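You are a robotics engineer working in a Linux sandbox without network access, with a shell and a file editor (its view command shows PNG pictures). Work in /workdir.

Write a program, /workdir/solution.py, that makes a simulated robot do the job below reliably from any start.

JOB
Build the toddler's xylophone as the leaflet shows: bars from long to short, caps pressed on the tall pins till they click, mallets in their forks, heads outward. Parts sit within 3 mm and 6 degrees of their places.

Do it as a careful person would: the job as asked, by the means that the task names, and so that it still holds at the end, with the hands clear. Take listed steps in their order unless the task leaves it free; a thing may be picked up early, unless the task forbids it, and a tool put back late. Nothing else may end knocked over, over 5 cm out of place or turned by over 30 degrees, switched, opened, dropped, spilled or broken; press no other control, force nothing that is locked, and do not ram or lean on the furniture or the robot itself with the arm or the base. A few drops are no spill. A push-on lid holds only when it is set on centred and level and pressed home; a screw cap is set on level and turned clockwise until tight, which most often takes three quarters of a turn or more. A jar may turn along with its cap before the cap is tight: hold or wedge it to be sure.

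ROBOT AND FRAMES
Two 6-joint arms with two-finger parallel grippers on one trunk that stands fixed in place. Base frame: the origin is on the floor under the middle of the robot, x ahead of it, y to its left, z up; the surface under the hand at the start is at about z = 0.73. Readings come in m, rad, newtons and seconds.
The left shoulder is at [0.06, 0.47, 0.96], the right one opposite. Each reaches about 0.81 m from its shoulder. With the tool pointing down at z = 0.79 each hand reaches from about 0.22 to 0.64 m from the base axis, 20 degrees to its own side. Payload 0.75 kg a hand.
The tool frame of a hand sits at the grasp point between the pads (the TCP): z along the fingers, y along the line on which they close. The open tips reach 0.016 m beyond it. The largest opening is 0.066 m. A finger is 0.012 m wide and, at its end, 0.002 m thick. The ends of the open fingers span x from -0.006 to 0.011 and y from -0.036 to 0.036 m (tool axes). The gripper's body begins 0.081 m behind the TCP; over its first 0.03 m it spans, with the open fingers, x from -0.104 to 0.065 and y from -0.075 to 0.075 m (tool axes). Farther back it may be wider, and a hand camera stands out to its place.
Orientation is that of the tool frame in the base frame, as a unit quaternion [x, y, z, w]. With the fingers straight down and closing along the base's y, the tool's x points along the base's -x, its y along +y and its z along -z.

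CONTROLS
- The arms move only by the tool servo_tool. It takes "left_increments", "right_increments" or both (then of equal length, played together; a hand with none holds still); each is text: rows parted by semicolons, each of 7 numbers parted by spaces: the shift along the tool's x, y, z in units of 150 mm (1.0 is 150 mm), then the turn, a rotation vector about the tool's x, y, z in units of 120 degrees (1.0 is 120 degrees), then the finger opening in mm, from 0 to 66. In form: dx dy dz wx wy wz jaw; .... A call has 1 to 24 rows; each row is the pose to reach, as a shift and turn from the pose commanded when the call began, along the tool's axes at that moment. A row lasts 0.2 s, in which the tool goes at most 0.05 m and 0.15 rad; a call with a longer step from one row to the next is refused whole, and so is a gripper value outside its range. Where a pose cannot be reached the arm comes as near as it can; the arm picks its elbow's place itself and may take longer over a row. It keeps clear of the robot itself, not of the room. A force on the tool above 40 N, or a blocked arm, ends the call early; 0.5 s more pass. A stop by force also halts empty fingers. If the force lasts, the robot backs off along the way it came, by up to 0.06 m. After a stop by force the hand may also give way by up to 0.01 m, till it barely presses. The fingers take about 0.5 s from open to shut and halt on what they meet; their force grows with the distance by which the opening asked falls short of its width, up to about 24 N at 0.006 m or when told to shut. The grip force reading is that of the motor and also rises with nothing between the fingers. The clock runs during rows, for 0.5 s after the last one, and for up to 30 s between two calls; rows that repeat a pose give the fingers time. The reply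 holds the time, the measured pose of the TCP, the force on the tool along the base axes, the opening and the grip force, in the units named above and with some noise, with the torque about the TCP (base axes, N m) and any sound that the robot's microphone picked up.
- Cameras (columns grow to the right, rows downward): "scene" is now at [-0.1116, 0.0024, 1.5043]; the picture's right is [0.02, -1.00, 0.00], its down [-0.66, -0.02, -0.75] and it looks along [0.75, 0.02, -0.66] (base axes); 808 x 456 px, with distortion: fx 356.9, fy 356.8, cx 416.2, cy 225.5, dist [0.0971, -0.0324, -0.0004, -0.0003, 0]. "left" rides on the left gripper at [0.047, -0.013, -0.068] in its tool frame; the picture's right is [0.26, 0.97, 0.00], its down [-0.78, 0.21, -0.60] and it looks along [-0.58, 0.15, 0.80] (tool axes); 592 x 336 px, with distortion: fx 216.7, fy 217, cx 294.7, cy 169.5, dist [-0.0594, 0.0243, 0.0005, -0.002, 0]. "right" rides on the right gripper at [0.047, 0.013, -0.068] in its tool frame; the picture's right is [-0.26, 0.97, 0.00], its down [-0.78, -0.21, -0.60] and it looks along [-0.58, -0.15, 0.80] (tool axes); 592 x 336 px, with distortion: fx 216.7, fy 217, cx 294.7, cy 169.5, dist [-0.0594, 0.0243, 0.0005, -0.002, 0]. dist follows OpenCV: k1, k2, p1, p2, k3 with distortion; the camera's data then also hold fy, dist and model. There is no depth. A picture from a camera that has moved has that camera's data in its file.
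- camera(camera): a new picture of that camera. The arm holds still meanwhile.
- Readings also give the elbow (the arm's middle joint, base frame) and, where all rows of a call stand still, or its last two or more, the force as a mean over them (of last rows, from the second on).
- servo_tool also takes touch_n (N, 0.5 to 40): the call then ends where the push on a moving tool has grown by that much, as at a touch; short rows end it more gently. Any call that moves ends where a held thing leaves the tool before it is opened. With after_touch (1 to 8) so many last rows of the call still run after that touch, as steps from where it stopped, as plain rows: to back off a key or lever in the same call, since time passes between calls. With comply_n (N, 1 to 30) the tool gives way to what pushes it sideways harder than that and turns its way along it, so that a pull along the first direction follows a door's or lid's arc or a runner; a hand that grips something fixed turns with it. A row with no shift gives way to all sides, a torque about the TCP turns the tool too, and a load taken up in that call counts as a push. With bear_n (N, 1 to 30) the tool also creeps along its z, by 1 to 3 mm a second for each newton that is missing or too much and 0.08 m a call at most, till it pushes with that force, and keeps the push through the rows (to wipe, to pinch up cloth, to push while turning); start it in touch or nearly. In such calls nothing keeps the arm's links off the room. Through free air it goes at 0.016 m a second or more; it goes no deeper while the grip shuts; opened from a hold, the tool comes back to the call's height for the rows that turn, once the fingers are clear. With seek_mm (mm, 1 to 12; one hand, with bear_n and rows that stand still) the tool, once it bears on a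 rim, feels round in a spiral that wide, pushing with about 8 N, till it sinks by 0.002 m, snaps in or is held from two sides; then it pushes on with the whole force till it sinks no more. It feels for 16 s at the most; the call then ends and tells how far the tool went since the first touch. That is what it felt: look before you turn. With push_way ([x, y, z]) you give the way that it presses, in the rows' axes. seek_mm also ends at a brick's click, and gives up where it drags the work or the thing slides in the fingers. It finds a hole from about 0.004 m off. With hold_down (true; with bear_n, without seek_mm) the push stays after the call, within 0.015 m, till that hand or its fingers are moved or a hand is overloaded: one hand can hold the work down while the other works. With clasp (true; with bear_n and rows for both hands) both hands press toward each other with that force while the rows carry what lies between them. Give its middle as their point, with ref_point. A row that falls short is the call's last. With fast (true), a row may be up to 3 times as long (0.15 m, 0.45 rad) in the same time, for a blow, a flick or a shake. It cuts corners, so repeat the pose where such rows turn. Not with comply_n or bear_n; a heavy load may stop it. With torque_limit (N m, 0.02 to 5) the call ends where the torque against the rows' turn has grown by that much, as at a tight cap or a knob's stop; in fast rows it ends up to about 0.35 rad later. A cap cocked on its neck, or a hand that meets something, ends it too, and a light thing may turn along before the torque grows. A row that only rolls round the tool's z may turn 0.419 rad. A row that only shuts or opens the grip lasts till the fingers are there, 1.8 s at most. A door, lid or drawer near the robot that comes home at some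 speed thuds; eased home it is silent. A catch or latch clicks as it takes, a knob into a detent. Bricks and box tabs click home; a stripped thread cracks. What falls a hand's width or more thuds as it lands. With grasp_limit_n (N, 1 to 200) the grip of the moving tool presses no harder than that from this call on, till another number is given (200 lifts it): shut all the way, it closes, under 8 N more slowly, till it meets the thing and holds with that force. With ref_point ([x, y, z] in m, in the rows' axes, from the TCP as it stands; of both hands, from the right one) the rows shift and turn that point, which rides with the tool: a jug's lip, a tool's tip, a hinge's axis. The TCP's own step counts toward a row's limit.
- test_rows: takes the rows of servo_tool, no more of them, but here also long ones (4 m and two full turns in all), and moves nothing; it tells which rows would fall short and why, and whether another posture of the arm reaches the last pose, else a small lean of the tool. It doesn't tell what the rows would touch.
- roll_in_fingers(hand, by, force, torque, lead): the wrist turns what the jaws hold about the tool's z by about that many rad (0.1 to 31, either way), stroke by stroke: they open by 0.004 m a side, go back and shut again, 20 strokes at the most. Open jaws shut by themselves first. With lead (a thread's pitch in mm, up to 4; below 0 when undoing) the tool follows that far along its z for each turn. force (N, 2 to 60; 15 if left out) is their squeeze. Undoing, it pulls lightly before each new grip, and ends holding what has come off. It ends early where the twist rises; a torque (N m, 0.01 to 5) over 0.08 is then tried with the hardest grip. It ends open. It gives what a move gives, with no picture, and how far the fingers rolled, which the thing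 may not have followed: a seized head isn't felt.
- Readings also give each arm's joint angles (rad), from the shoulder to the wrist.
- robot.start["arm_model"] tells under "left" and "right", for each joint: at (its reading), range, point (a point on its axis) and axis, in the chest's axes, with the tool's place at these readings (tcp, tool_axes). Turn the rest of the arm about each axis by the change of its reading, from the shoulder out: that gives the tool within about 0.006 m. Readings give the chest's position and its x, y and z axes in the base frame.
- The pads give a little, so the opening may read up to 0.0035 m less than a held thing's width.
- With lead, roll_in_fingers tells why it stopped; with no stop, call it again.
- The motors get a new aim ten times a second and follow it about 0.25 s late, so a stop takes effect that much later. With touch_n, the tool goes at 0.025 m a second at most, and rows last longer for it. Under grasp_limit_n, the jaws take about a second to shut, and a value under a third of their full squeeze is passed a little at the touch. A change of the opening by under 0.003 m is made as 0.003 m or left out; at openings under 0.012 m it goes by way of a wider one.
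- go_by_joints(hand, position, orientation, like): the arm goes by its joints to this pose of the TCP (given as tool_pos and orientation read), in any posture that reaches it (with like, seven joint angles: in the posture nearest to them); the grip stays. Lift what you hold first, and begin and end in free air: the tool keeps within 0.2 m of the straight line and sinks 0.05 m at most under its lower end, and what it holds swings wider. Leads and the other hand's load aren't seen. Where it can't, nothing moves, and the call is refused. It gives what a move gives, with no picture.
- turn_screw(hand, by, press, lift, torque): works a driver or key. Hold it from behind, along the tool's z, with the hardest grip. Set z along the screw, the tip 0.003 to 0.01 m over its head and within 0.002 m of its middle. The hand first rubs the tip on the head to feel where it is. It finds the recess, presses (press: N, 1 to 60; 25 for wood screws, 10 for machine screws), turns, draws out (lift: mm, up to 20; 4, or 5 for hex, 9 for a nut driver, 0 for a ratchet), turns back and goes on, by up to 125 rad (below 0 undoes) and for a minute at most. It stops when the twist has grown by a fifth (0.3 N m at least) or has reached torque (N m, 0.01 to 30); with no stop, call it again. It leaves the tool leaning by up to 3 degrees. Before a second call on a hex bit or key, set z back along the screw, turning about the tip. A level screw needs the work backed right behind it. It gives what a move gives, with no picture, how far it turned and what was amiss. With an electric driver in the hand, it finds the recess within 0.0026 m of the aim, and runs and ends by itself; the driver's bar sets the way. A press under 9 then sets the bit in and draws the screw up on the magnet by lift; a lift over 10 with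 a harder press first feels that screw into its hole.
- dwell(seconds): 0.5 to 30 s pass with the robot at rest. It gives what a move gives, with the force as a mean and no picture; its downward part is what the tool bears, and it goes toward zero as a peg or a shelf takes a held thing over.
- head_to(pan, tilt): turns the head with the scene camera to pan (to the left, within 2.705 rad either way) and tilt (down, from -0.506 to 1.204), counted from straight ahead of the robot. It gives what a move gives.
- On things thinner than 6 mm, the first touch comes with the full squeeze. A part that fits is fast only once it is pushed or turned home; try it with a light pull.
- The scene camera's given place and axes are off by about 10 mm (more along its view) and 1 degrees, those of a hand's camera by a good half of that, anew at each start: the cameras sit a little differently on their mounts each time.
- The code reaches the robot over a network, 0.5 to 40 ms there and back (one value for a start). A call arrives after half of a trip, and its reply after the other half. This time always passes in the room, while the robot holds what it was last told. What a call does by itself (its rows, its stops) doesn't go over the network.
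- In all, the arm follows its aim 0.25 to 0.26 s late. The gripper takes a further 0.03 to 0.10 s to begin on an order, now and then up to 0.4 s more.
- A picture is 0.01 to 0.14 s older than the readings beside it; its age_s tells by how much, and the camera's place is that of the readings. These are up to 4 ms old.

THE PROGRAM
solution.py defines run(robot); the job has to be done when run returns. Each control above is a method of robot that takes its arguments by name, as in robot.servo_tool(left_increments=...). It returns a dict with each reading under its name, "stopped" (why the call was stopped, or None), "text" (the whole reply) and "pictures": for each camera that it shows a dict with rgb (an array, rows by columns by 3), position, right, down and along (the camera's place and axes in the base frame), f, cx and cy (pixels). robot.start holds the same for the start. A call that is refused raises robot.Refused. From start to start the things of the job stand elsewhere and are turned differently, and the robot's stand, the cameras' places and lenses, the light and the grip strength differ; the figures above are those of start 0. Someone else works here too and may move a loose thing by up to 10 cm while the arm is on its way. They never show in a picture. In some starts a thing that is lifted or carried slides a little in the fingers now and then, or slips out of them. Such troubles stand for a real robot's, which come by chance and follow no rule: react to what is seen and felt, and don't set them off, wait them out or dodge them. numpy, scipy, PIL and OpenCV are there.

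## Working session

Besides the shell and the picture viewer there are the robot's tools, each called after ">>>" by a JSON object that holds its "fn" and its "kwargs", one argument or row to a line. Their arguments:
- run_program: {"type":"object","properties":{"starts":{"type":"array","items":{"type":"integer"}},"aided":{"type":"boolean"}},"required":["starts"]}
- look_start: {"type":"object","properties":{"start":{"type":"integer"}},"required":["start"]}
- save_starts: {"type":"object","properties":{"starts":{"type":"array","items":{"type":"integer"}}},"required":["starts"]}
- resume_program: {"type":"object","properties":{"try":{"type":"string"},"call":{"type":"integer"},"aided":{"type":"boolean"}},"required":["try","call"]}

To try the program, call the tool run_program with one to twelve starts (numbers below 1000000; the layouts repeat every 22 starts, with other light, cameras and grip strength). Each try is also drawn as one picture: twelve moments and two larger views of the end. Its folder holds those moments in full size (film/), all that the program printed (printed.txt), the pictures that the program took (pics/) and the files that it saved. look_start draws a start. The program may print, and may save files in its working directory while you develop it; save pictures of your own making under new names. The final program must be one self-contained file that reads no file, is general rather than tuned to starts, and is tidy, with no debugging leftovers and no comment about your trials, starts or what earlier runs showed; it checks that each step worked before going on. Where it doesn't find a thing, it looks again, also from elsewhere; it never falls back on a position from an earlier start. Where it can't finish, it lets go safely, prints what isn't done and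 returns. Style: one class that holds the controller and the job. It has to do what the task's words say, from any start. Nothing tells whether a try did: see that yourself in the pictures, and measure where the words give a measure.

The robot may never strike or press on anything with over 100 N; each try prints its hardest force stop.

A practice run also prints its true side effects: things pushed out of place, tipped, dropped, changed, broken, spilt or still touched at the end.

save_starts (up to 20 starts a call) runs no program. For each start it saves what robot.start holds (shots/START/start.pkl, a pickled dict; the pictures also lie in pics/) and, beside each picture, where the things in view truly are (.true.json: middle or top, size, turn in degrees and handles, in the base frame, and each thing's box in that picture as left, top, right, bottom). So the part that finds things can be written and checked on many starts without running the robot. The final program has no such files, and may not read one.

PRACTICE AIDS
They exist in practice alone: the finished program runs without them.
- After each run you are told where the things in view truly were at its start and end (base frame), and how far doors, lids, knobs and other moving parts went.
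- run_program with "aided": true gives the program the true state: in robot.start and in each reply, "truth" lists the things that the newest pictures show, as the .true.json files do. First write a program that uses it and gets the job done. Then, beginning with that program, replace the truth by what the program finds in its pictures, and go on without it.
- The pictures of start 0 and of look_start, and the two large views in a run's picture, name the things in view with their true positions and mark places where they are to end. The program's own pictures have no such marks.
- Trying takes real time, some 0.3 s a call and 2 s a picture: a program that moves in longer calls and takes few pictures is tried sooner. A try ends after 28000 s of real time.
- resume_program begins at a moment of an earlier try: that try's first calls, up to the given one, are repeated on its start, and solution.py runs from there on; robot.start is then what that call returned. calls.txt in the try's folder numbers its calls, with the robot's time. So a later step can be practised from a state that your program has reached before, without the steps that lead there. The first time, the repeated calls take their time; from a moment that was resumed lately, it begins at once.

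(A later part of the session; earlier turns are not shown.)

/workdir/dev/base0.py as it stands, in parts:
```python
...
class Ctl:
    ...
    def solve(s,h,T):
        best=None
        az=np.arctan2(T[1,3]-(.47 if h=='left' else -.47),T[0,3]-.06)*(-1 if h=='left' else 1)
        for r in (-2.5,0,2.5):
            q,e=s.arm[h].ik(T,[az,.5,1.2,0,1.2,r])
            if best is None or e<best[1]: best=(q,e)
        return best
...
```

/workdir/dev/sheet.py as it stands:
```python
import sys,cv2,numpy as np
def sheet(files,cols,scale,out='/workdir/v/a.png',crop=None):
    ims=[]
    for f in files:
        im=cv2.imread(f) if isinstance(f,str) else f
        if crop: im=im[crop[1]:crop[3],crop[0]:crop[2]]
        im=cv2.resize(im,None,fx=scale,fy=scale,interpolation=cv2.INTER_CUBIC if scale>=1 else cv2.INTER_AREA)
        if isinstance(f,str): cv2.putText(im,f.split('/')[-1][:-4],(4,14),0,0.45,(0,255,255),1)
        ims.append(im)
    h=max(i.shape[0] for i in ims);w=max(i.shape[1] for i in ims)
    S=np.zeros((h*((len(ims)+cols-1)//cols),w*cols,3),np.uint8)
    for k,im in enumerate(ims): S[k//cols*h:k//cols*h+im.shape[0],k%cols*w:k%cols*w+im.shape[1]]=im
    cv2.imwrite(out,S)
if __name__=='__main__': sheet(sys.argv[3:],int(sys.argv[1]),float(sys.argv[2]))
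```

```bash
cd /workdir; ls runs/005_start0/pics/*.png | tail -29 | tr '\n' ' '; python3 dev/sheet.py 3 1 $(ls runs/005_start0/pics/*.png | tail -28 | head -21)
```

```text
runs/005_start0/pics/093_left.png runs/005_start0/pics/095_left.png runs/005_start0/pics/098_left.png runs/005_start0/pics/102_left.png runs/005_start0/pics/104_left.png runs/005_start0/pics/107_left.png runs/005_start0/pics/109_left.png runs/005_start0/pics/113_left.png runs/005_start0/pics/117_left.png runs/005_start0/pics/121_left.png runs/005_start0/pics/126_right.png runs/005_start0/pics/128_right.png runs/005_start0/pics/130_right.png runs/005_start0/pics/134_right.png runs/005_start0/pics/136_right.png runs/005_start0/pics/139_right.png runs/005_start0/pics/141_right.png runs/005_start0/pics/145_right.png runs/005_start0/pics/149_right.png runs/005_start0/pics/153_right.png runs/005_start0/pics/155_right.png runs/005_start0/pics/159_right.png runs/005_start0/pics/161_right.png runs/005_start0/pics/163_right.png runs/005_start0/pics/166_right.png runs/005_start0/pics/168_right.png runs/005_start0/pics/170_right.png runs/005_start0/pics/172_right.png runs/005_start0/pics/174_right.png 
```

View /workdir/v/a.png

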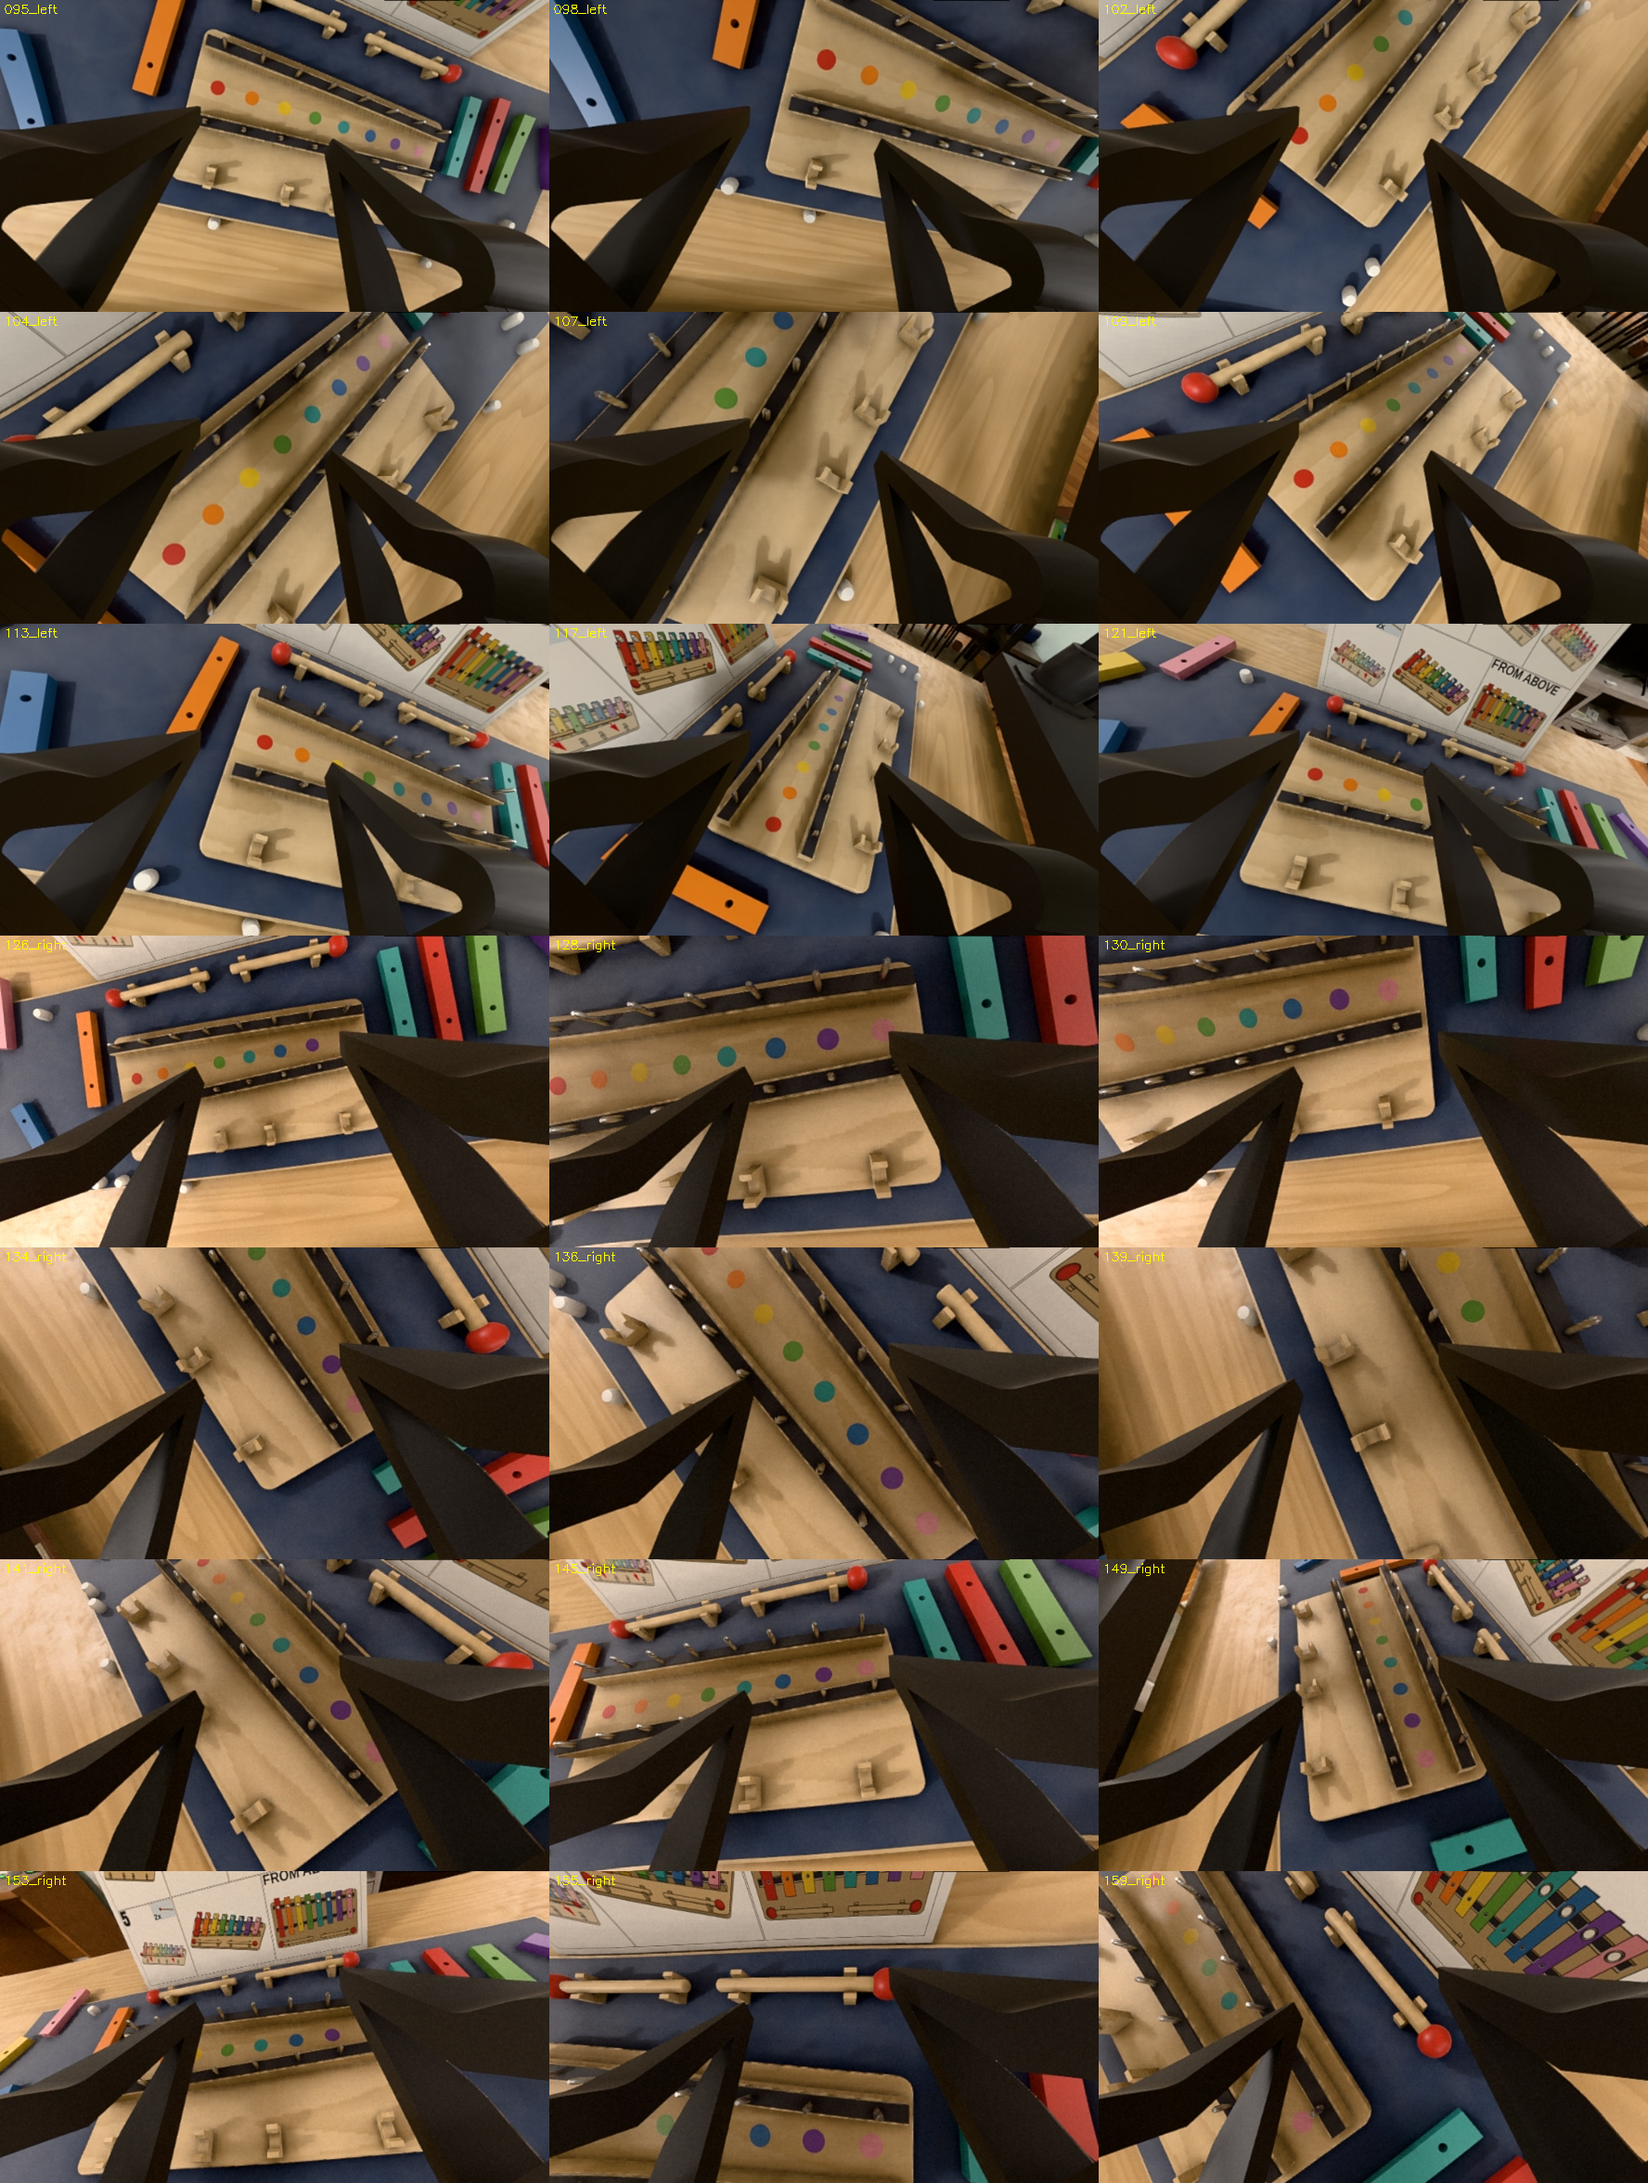

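```bash
cd /workdir; R=runs/005_start0/pics; python3 - <<'EOF'
import sys; sys.path.insert(0,'dev')
from sheet import *
R='runs/005_start0/pics/'
g=lambda f:(255*(cv2.imread(f)/255.)**0.55).astype(np.uint8)
sheet([g(R+f) for f in ['161_right.png','166_right.png','170_right.png','174_right.png']]+[g('shots/5/pics/000_left.png'),g('shots/5/pics/000_right.png')],2,1.5)
EOF
```

```text
(no output)
```

View /workdir/v/a.png

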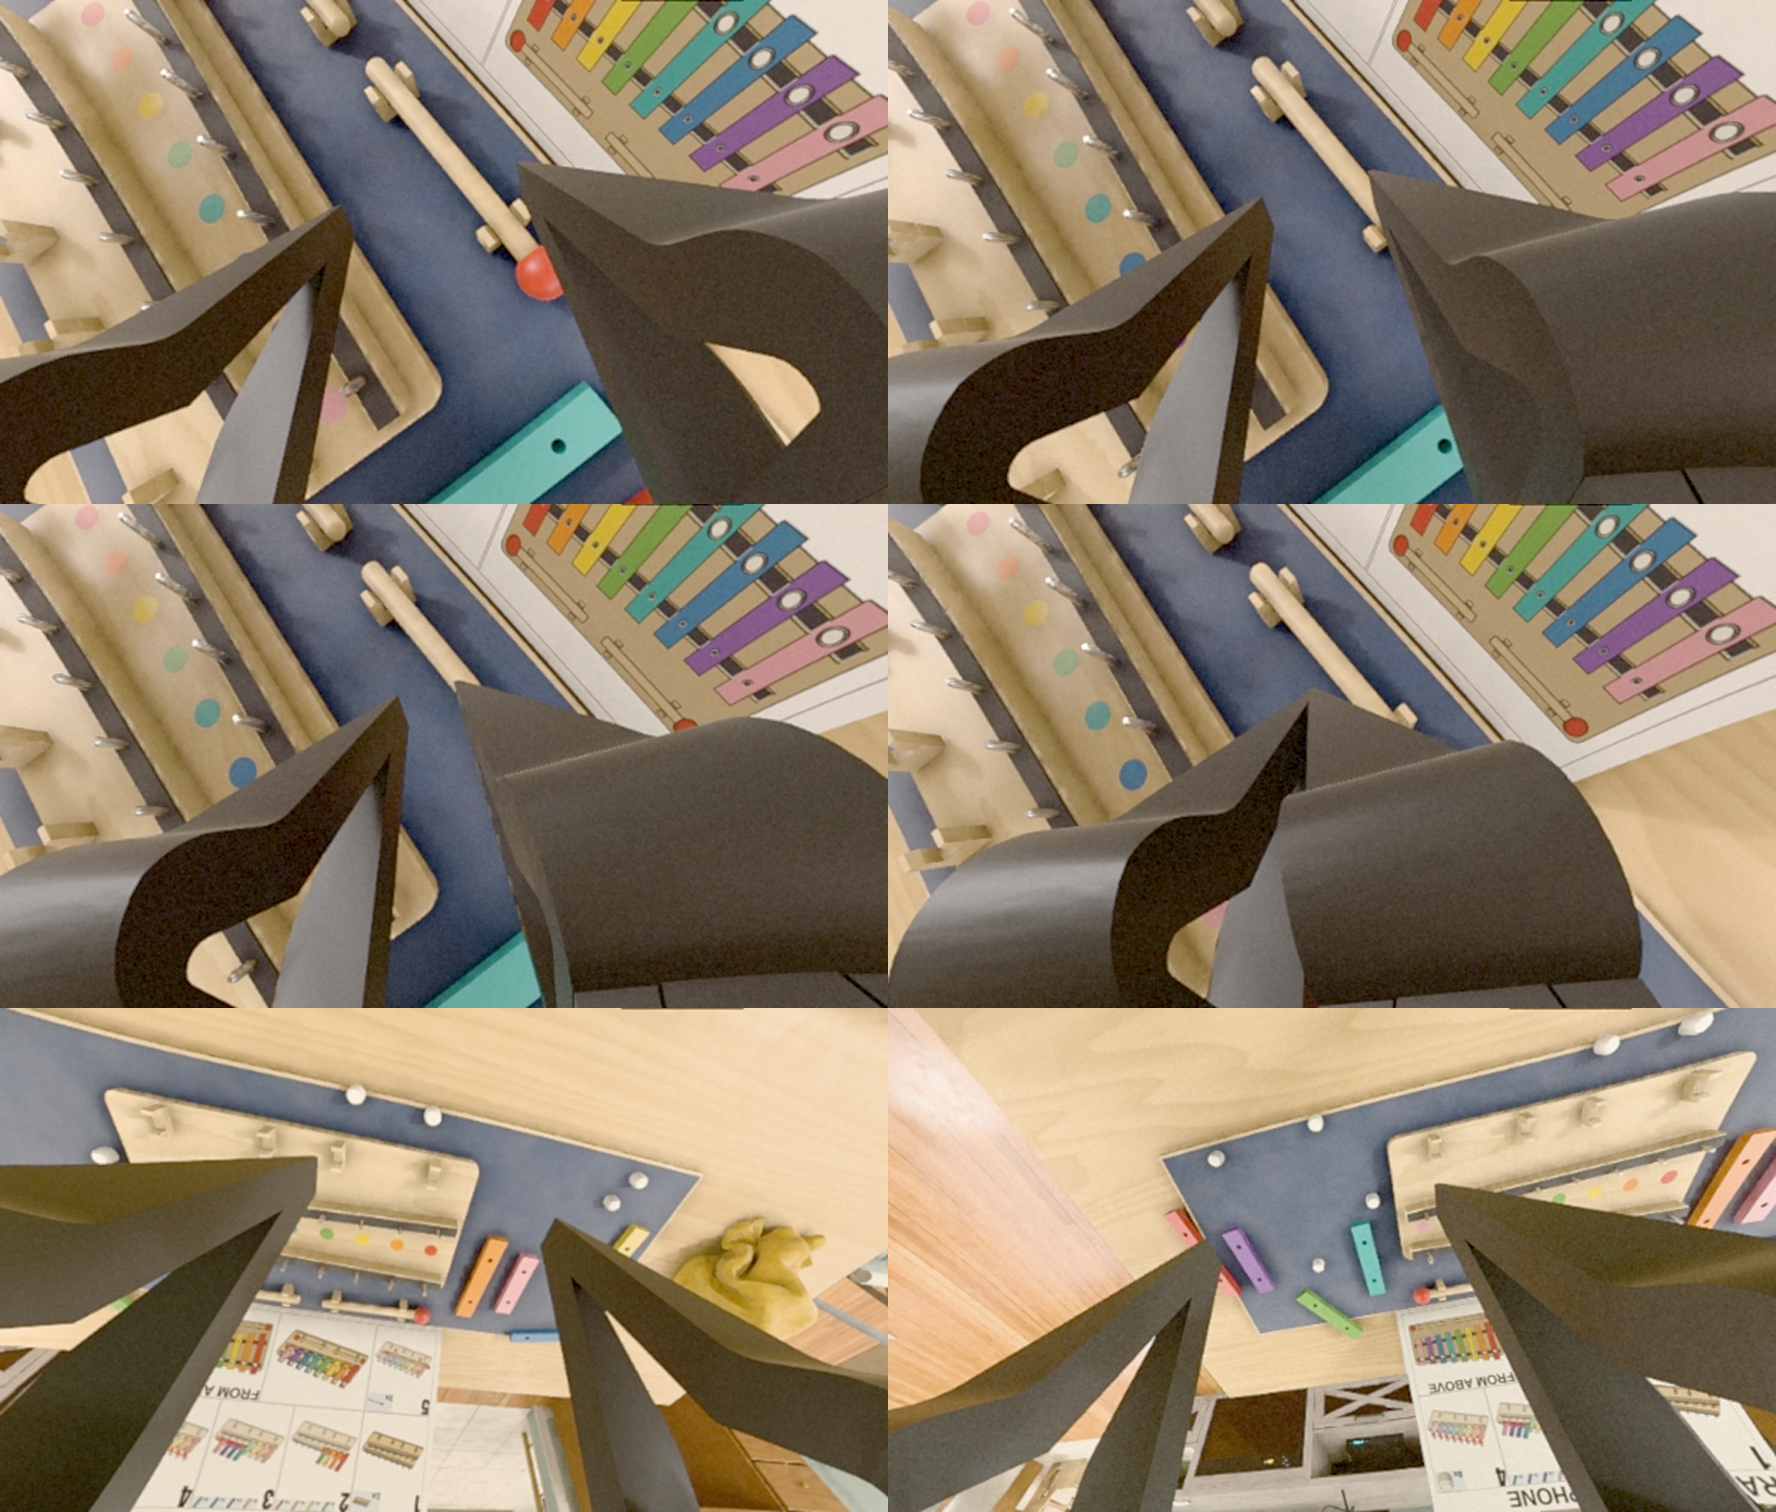

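```bash
cd /workdir; cat > dev/vis0.py <<'EOF'
import numpy as np, cv2, json, glob, pickle
from scipy.spatial.transform import Rotation as Rot
from scipy.optimize import least_squares
from scipy import ndimage
from types import SimpleNamespace as NS
np.set_printoptions(linewidth=200,suppress=True,precision=2)
def rv(v): return cv2.Rodrigues(np.asarray(v,float))[0]
def pose(R,p):
    T=np.eye(4); T[:3,:3]=R; T[:3,3]=p; return T
def inv(T): return pose(T[:3,:3].T,-T[:3,:3].T@T[:3,3])
def ap(T,P): return np.asarray(P)@T[:3,:3].T+T[:3,3]
def tw(x): return pose(rv(x[3:6]),x[:3])
def lg(T): return np.r_[T[:3,3],Rot.from_matrix(T[:3,:3]).as_rotvec()]
def show(T): x=lg(T); return np.r_[x[:3]*1000,np.degrees(x[3:])]
def load(f):
    p=json.load(open(f[:-4]+'.json')); im=cv2.imread(f)[:,:,::-1].copy()
    return NS(name=f,rgb=im,img=im.astype(np.float32),f=np.array([p['f'],p['fy']]),c=np.array([p['cx'],p['cy']]),dist=np.array(p['dist'],float),
      T=pose(Rot.from_matrix(np.c_[p['right'],p['down'],p['along']]).as_matrix(),p['position']))
def proj(v,P):
    P=np.asarray(P); z=np.maximum(P[...,2],1e-3); x=P[...,0]/z; y=P[...,1]/z; r=np.minimum(x*x+y*y,4); k1,k2,p1,p2,k3=v.dist
    g=1+r*(k1+r*(k2+r*k3))
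    return np.stack([x*g+2*p1*x*y+p2*(r+2*x*x),y*g+p1*(r+2*y*y)+2*p2*x*y],-1)*v.f+v.c
def rays(v,uv):
    uv=np.asarray(uv,float).reshape(-1,2); x=(uv-v.c)/v.f; P=np.c_[x,np.ones(len(x))]
    for i in range(20): P[:,:2]+=0.8*(uv-proj(v,P))/v.f
    return P
def onplane(v,T,uv,z):
    d=rays(v,uv)@T[:3,:3].T; return T[:3,3]+d*((z-T[2,3])/d[:,2])[:,None]
def samp(img,uv):
    uv=np.asarray(uv,np.float32); s=uv.shape[:-1]; u=uv.reshape(-1,uv.shape[-2],2) if uv.ndim>2 else uv.reshape(1,-1,2)
    o=cv2.remap(img,u[...,0].copy(),u[...,1].copy(),cv2.INTER_CUBIC,borderMode=cv2.BORDER_REPLICATE)
    return o.reshape(s+img.shape[2:])
def ortho(v,T,z,x0,x1,y0,y1,res):
    X,Y=np.meshgrid(np.arange(x1,x0,-res),np.arange(y1,y0,-res),indexing='ij')
    uv=proj(v,ap(inv(T),np.stack([X,Y,X*0+z],-1))).astype(np.float32)
    return cv2.remap(v.rgb,uv[...,0].copy(),uv[...,1].copy(),cv2.INTER_CUBIC)
EOF
cat > dev/a2.py <<'EOF'
import sys; sys.path.insert(0,'/workdir/dev')
from vis0 import *
v=load('runs/004_start0/pics/005_left.png')
F=pose(np.eye(3),[.521,-.035,.739])
T=inv(F)@v.T
# hand-picked base outline and dots, in the 1.5x view
pts=np.array([[371,153],[420,150],[467,148],[511,147],[553,145],[593,144],[630,143],[665,142]])/1.5
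print(onplane(v,T,pts,.012)*1000)
for n,p,z in [('corner',[[325,73],[690,88],[684,252],[352,292]],.012),('felt',[[338,86],[338,100],[350,199],[351,213],[697,100],[697,112],[694,162],[694,175]],.03),('forks',[[404,270],[506,258],[652,243]],.02)]:
    print(n,onplane(v,T,np.array(p)/1.5,z)*1000)
cv2.imwrite('v/a.png',cv2.resize(v.rgb[30:210,200:490,::-1],None,fx=6,fy=6,interpolation=cv2.INTER_CUBIC))
EOF
python3 dev/a2.py
```

```text
[[  40.48  160.42   12.  ]
 [  38.88  116.58   12.  ]
 [  36.73   73.15   12.  ]
 [  34.05   30.9    12.  ]
 [  32.51  -11.35   12.  ]
 [  30.25  -53.43   12.  ]
 [  28.2   -94.2    12.  ]
 [  26.24 -134.44   12.  ]]
corner [[ 111.04  189.9    12.  ]
 [  77.24 -164.48   12.  ]
 [ -91.29 -156.75   12.  ]
 [ -82.71  195.84   12.  ]]
felt [[  93.04  178.31   30.  ]
 [  82.15  179.92   30.  ]
 [   1.67  182.04   30.  ]
 [ -10.08  182.97   30.  ]
 [  60.7  -153.99   30.  ]
 [  49.63 -153.98   30.  ]
 [   2.54 -150.49   30.  ]
 [ -10.08 -150.49   30.  ]]
forks [[ -67.1   145.03   20.  ]
 [ -69.02   47.72   20.  ]
 [ -74.59 -110.27   20.  ]]
```

View /workdir/v/a.png

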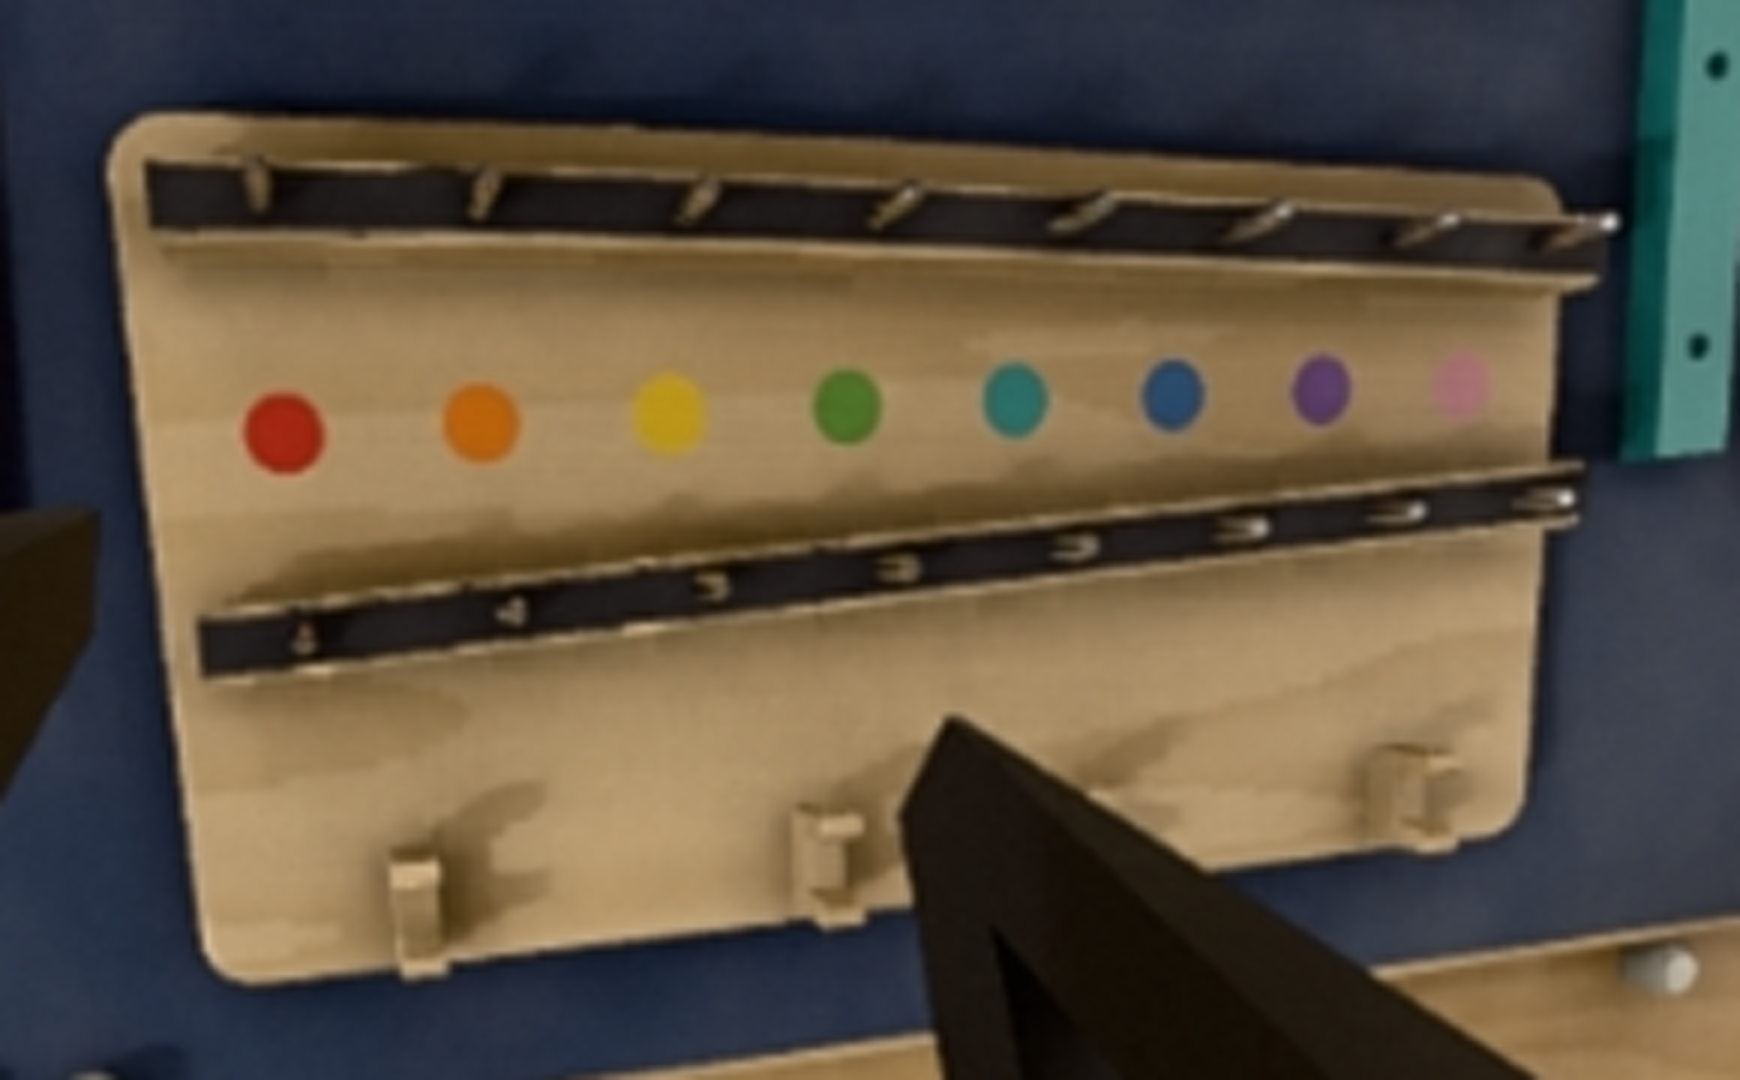

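```bash
cd /workdir; cat > dev/ba1.py <<'EOF'
import sys; sys.path.insert(0,'/workdir/dev')
from vis0 import *
from sheet import sheet
files=sorted(glob.glob('runs/004_start0/pics/0*_left.png'))[1:7]+['runs/005_start0/pics/004_left.png'][:0]+sorted(glob.glob('runs/005_start0/pics/*t.png'))[-29:-7]
V=[load(f) for f in files]
F=pose(np.eye(3),[.521,-.035,.739])
names='zb xd pitch rd xf sf wf zf lf xn sn wn hx'.split()
m0=dict(zb=.010,xd=.038,pitch=.044,rd=.007,xf=.0755,sf=.043,wf=.006,zf=.030,lf=.174,xn=.0005,sn=-.043,wn=.006,hx=.096)
COL=np.array([[170,35,20],[205,115,15],[195,160,30],[80,125,40],[45,125,105],[45,80,120],[110,60,120],[195,125,115]],float)
def dots(v):
    im=cv2.GaussianBlur(v.img,(0,0),1.0); out={}
    L=np.log(im+8); ch=np.stack([L[...,0]-L[...,1],L[...,2]-L[...,1]],-1)
    for k in range(8):
        c=np.log(COL[k]+8); c=np.array([c[0]-c[1],c[2]-c[1]])
        mk=(np.linalg.norm(ch-c,axis=-1)<(.42 if k in(0,1,2,3,4) else .2))&(im.max(-1)>60)
        n,lab,st,ce=cv2.connectedComponentsWithStats(mk.astype(np.uint8))
        P=ap(inv(v.C),[m0['xd'],(3.5-k)*m0['pitch'],m0['zb']]); u=proj(v,P); A=np.pi*(v.f[0]*.007/P[2])**2
        ok=[j for j in range(1,n) if .35*A<st[j,4]<1.8*A and np.linalg.norm(ce[j]-u)<45 and st[j,4]>.6*st[j,2]*st[j,3]]
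        if ok: out[k]=ce[min(ok,key=lambda j:np.linalg.norm(ce[j]-u))]
    return out
def model(m,cam):
    "points, tangents (bright side to the left seen from above), group"
    P=[];N=[];G=[]
    def seg(a,b,n,g,step=.004):
        a=np.array(a);b=np.array(b);k=n
        for t in (np.arange(k)+.5)/k: P.append(a+(b-a)*t);N.append((b-a)/np.linalg.norm(b-a));G.append(g)
    hx=m['hx'];hy=.185;z=m['zb'];r=.012
    seg([hx,-hy+r,z],[hx,hy-r,z],70,0);seg([hx-r,hy,z],[-hx+r,hy,z],36,1);seg([-hx,hy-r,z],[-hx,-hy+r,z],70,2);seg([-hx+r,-hy,z],[hx-r,-hy,z],36,3)
    for g,(x,s,w) in enumerate([(m['xf'],m['sf'],m['wf']),(m['xn'],m['sn'],m['wn'])]):
        l=m['lf'];z=m['zf']
        seg([x+w+s*l,l,z],[x+w-s*l,-l,z],80,4+2*g);seg([x-w-s*l,-l,z],[x-w+s*l,l,z],80,5+2*g)
        seg([x+s*l-.004,l,z],[x+s*l+.004,l,z],4,8);seg([x-s*l+.004,-l,z],[x-s*l-.004,-l,z],4,9)
    for k in range(8):
        for a in np.arange(16)*np.pi/8:
            P.append([m['xd']+m['rd']*np.cos(a),(3.5-k)*m['pitch']+m['rd']*np.sin(a),m['zb']]);N.append([np.sin(a),-np.cos(a),0]);G.append(10+k)
    return np.array(P),np.array(N),np.array(G)
def measure(v,m,R):
    P,N,G=model(m,None); Ti=inv(v.C); Pc=ap(Ti,P); u=proj(v,Pc); t=proj(v,ap(Ti,P+N*1e-4))-u; t/=np.linalg.norm(t,axis=1)[:,None]
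    n=np.c_[t[:,1],-t[:,0]]
    s=np.arange(-R-2,R+2.01,.25); pr=np.mean([samp(v.img,u[:,None]+n[:,None]*s[None,:,None]+t[:,None]*d) for d in(-1,0,1)],0)
    wood=np.array([185,150,95.]); W=np.tile([.6,.4,0],(len(P),1))
    for k in range(8):
        d=wood-COL[k]; d-=.7*wood*(d@wood)/(wood@wood); W[G==10+k]=d/np.linalg.norm(d)
    pr=np.einsum('nsc,nc->ns',pr,W); g=pr[:,4:]-pr[:,:-4]; ss=s[2:-2]
    g=ndimage.gaussian_filter1d(g,1.5,axis=1)
    j=np.argmax((g*np.exp(-.5*(ss/(1.5*R))**2))[:,6:-6],1)+6; i=np.arange(len(P)); a,b,c=g[i,j-1],g[i,j],g[i,j+1]
    off=ss[j]+.25*np.clip(.5*(a-c)/(a-2*b+c-1e-9),-1,1)
    ok=(b>np.where(G>=10,5,12))&(b>=a)&(b>=c)&(Pc[:,2]>.03)&(u[:,0]>4)&(u[:,0]<588)&(u[:,1]>4)&(u[:,1]<332)
    c0=v.C[:3,3]; ok&=~((G==0)&(c0[0]>m['hx']))&~((G==1)&(c0[1]>.185))&~((G==2)&(c0[0]<-m['hx']))&~((G==3)&(c0[1]<-.185))
    ok&=samp(v.free,u)>.5
    # base points hidden by the rails
    for x,sl in((m['xf'],m['sf']),(m['xn'],m['sn'])):
        for z in np.linspace(m['zb']+.002,m['zf'],6):
            Q=P+(c0-P)*((z-P[:,2])/(c0[2]-P[:,2]))[:,None]
            ok&=~((P[:,2]<.02)&(np.abs(Q[:,0]-x-sl*Q[:,1])<.010)&(np.abs(Q[:,1])<.178))
    return np.where(ok)[0],(u+n*off[:,None])[ok],n[ok]
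masks={}
for h in('left','right'):
    st=np.array([v.img.mean(-1) for v in V if h in v.name]); masks[h]=1-cv2.dilate((np.percentile(st,35,axis=0)<45).astype(np.uint8),np.ones((9,9))).astype(np.float32)
    masks[h][:95]=1
for v in V:
    v.free=masks['left' if 'left' in v.name else 'right']
    v.C0=inv(F)@v.T; v.C=v.C0.copy(); d=dots(v); v.nd=len(d)
    if len(d)>=2:
        k=np.array(list(d)); P=np.c_[k*0+m0['xd'],(3.5-k)*m0['pitch'],k*0+m0['zb']]; U=np.array(list(d.values()))
        f=lambda x:np.r_[(proj(v,ap(inv(v.C0@tw(x)),P))-U).ravel(),x[:3]/.005,x[3:]/.04]
        v.C=v.C0@tw(least_squares(f,np.zeros(6),loss='soft_l1').x)
V=[v for v in V if v.nd>=3]
m=dict(m0); free=[n for n in names if n!='zb']
for it,R in enumerate([6,5,4,3,2,2,1.5,1.5]):
    for v in V:
        for rep in range(2):
            i,U,n=measure(v,m,R); P=model(m,None)[0][i]
            f=lambda x:np.r_[((proj(v,ap(inv(v.C@tw(x)),P))-U)*n).sum(1),x[:3]/.005,x[3:]/.04]
            v.C=v.C@tw(least_squares(f,np.zeros(6),loss='cauchy',f_scale=R/4).x)
        v.obs=measure(v,m,R)
    def res(x):
        mm=dict(m); mm.update(zip(free,x[:len(free)])); P=model(mm,None)[0]; y=x[len(free):].reshape(-1,6)
        return np.concatenate([((proj(v,ap(inv(v.C@tw(yy)),P[v.obs[0]]))-v.obs[1])*v.obs[2]).sum(1) for v,yy in zip(V,y)])
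    x=np.r_[[m[n] for n in free],np.zeros(6*len(V))]
    for k in range(3):
        r=res(x); J=np.array([(res(x+1e-6*e)-r)/1e-6 for e in np.eye(len(x))]).T if k==0 else J
        w=1/(1+(r/(R/4))**2); x-=np.linalg.solve(J.T@(J*w[:,None])+np.eye(len(x))*1e2,J.T@(w*r))
    m.update(zip(free,x[:len(free)]))
    for v,y in zip(V,x[len(free):].reshape(-1,6)): v.C=v.C@tw(y)
    print(R,np.median(np.abs(res(x))),{k:round(1000*float(a),2) for k,a in m.items()})
ims=[]
for v in V:
    P,N,G=model(m,None); r=((proj(v,ap(inv(v.C),P[v.obs[0]]))-v.obs[1])*v.obs[2]).sum(1)
    print(v.name[5:8],v.name[-13:],v.nd,len(r),'%.2f'%np.median(abs(r)),'%.2f'%np.mean(abs(r)<.6),show(inv(v.C0)@v.C),'world',(v.C[:3,3]-v.C0[:3,3])*1000,show(v.C@inv(v.C0))[3:])
pickle.dump((m,[(v.name,v.C) for v in V]),open('dev/ba1.pkl','wb'))
EOF
time python3 dev/ba1.py
```

```text
6 2.3061524780437734 {'zb': 10.0, 'xd': 35.56, 'pitch': 44.17, 'rd': 8.67, 'xf': 72.98, 'sf': 40.75, 'wf': 6.2, 'zf': 29.2, 'lf': 176.59, 'xn': -1.92, 'sn': -45.64, 'wn': 6.01, 'hx': 93.75}
5 1.9187200377730167 {'zb': 10.0, 'xd': 33.43, 'pitch': 44.14, 'rd': 8.71, 'xf': 70.77, 'sf': 41.77, 'wf': 6.21, 'zf': 29.27, 'lf': 176.42, 'xn': -4.09, 'sn': -45.34, 'wn': 6.0, 'hx': 91.87}
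4 0.18881814314902484 {'zb': 10.0, 'xd': 33.32, 'pitch': 44.14, 'rd': 8.71, 'xf': 70.7, 'sf': 42.69, 'wf': 6.2, 'zf': 29.16, 'lf': 176.38, 'xn': -4.16, 'sn': -44.65, 'wn': 6.0, 'hx': 91.55}
3 0.16995027450609063 {'zb': 10.0, 'xd': 33.42, 'pitch': 44.14, 'rd': 8.72, 'xf': 70.84, 'sf': 43.11, 'wf': 6.19, 'zf': 29.07, 'lf': 176.37, 'xn': -4.07, 'sn': -44.4, 'wn': 6.0, 'hx': 91.44}
2 0.14626408085750553 {'zb': 10.0, 'xd': 33.5, 'pitch': 44.14, 'rd': 8.72, 'xf': 70.95, 'sf': 43.4, 'wf': 6.18, 'zf': 28.97, 'lf': 176.35, 'xn': -3.99, 'sn': -44.35, 'wn': 6.0, 'hx': 91.37}
2 0.1290019758337165 {'zb': 10.0, 'xd': 33.52, 'pitch': 44.13, 'rd': 8.72, 'xf': 71.0, 'sf': 43.47, 'wf': 6.18, 'zf': 28.89, 'lf': 176.36, 'xn': -3.97, 'sn': -44.32, 'wn': 6.0, 'hx': 91.36}
1.5 0.11325924574111823 {'zb': 10.0, 'xd': 33.51, 'pitch': 44.13, 'rd': 8.71, 'xf': 71.02, 'sf': 43.52, 'wf': 6.17, 'zf': 28.84, 'lf': 176.34, 'xn': -3.96, 'sn': -44.27, 'wn': 5.99, 'hx': 91.34}
1.5 0.12014797978465971 {'zb': 10.0, 'xd': 33.54, 'pitch': 44.12, 'rd': 8.71, 'xf': 71.06, 'sf': 43.45, 'wf': 6.16, 'zf': 28.78, 'lf': 176.33, 'xn': -3.94, 'sn': -44.28, 'wn': 5.99, 'hx': 91.32}
004 /005_left.png 7 474 0.20 0.97 [-8.99 -7.67 -0.62 -2.18  3.7  -1.98] world [ 8.63  7.92 -1.65] [-3.07  2.86  2.19]
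004 /007_left.png 7 358 0.12 0.99 [ -8.12 -13.15   2.    -3.37   1.84  -2.84] world [11.15 10.2  -3.81] [-2.45  3.33  2.4 ]
004 /009_left.png 6 358 0.08 0.94 [ -9.18 -13.93   1.68  -3.29   1.74  -3.41] world [11.69 11.42 -3.73] [-2.35  3.38  2.91]
004 /013_left.png 5 366 0.21 0.89 [-16.33  -3.48  -5.07  -0.16   3.83  -3.19] world [11.56 12.75  2.88] [-3.04  2.48  3.08]
004 /017_left.png 6 324 0.08 0.94 [-17.17  -4.71  -4.4   -0.48   3.37  -4.15] world [12.31 13.51  1.56] [-2.44  2.55  4.04]
004 /020_left.png 4 162 0.11 0.88 [-17.69  -5.86  -3.88  -0.27   3.8   -3.81] world [10.18 16.09  0.05] [-3.73  2.18  3.21]
005 /093_left.png 5 356 0.11 0.98 [ -9.93 -13.54   1.02  -3.05   1.64  -3.83] world [11.05 12.32 -3.07] [-2.18  3.15  3.47]
005 /095_left.png 7 423 0.10 0.99 [ -7.09 -11.91   2.75  -3.36   1.77  -2.53] world [ 9.95  9.07 -4.3 ] [-2.4   3.21  2.18]
005 /098_left.png 6 442 0.08 0.99 [ -5.8  -12.56  -1.65  -3.43   2.77  -2.43] world [10.69  8.51 -2.72] [-2.76  3.1   2.85]
005 /102_left.png 5 278 0.09 1.00 [-15.01   2.23  -8.06   1.85   4.    -3.19] world [11.8  11.06  5.81] [-3.35  2.28  3.64]
005 /104_left.png 7 389 0.13 0.97 [-17.03   0.56  -8.22   1.25   3.99  -3.23] world [13.05 12.69  5.16] [-3.25  2.61  3.25]
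005 /107_left.png 3 196 0.06 0.93 [-16.37   3.72  -9.59   2.     3.46  -3.59] world [14.07 11.59  6.45] [-2.81  2.56  3.79]
005 /109_left.png 5 471 0.12 0.97 [-19.97   1.05 -10.58   1.76   1.79  -5.11] world [14.31 16.77  5.1 ] [-2.59  2.04  4.65]
005 /113_left.png 5 308 0.12 0.99 [-15.21  -8.67   5.    -1.54  -0.21  -4.86] world [ 7.32 15.76 -5.44] [-1.65  2.29  4.25]
005 /117_left.png 4 451 0.15 0.96 [-16.71   6.24 -17.99   3.67   0.54  -4.34] world [14.77 18.66  8.71] [-3.31  1.67  4.35]
005 /121_left.png 4 191 0.09 0.99 [-16.24  -7.51   8.33  -1.54  -1.65  -4.45] world [ 9.23 16.01 -6.91] [-1.27  2.53  4.11]
005 126_right.png 5 287 0.11 0.95 [-2.74  0.36  6.04  1.29  2.36 -3.49] world [ 0.15  3.62 -5.56] [-2.53 -1.25  3.38]
005 128_right.png 5 296 0.16 0.99 [-4.37 -2.97  6.59  0.3   2.53 -3.69] world [ 3.74  4.66 -5.98] [-2.5  -0.36  3.71]
005 130_right.png 6 344 0.10 0.99 [-4.27 -4.33  4.37  0.44  2.87 -3.27] world [ 3.75  3.85 -5.21] [-1.82 -0.28  3.96]
005 134_right.png 5 226 0.07 0.99 [ 2.55 -3.3   7.78 -0.67  2.57 -3.53] world [ 2.74  1.5  -8.25] [-1.49 -1.83  3.74]
005 136_right.png 6 262 0.15 0.97 [ 2.09 -3.98  8.83 -0.77  2.27 -3.5 ] world [ 3.31  2.79 -8.91] [-1.74 -1.66  3.49]
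005 141_right.png 5 312 0.10 0.98 [ 0.97 -2.07  9.83 -0.7   1.98 -3.93] world [ 2.26  4.36 -8.82] [-1.88 -2.37  3.27]
005 145_right.png 5 271 0.19 0.94 [-3.88  0.6   8.21  0.9   1.72 -4.08] world [ 2.61  5.01 -7.13] [-3.02 -1.07  3.18]
005 149_right.png 4 379 0.10 0.97 [ 4.36  0.15 10.21 -1.09  1.45 -3.57] world [ 3.3   3.79 -9.91] [-1.26 -2.68  2.69]
005 153_right.png 5 151 0.12 0.99 [-3.53 -0.01  9.42  0.11  1.23 -3.77] world [ 5.65  4.83 -6.79] [-3.14 -0.41  2.39]
real	0m26.817s
user	0m26.138s
sys	0m0.487s
```

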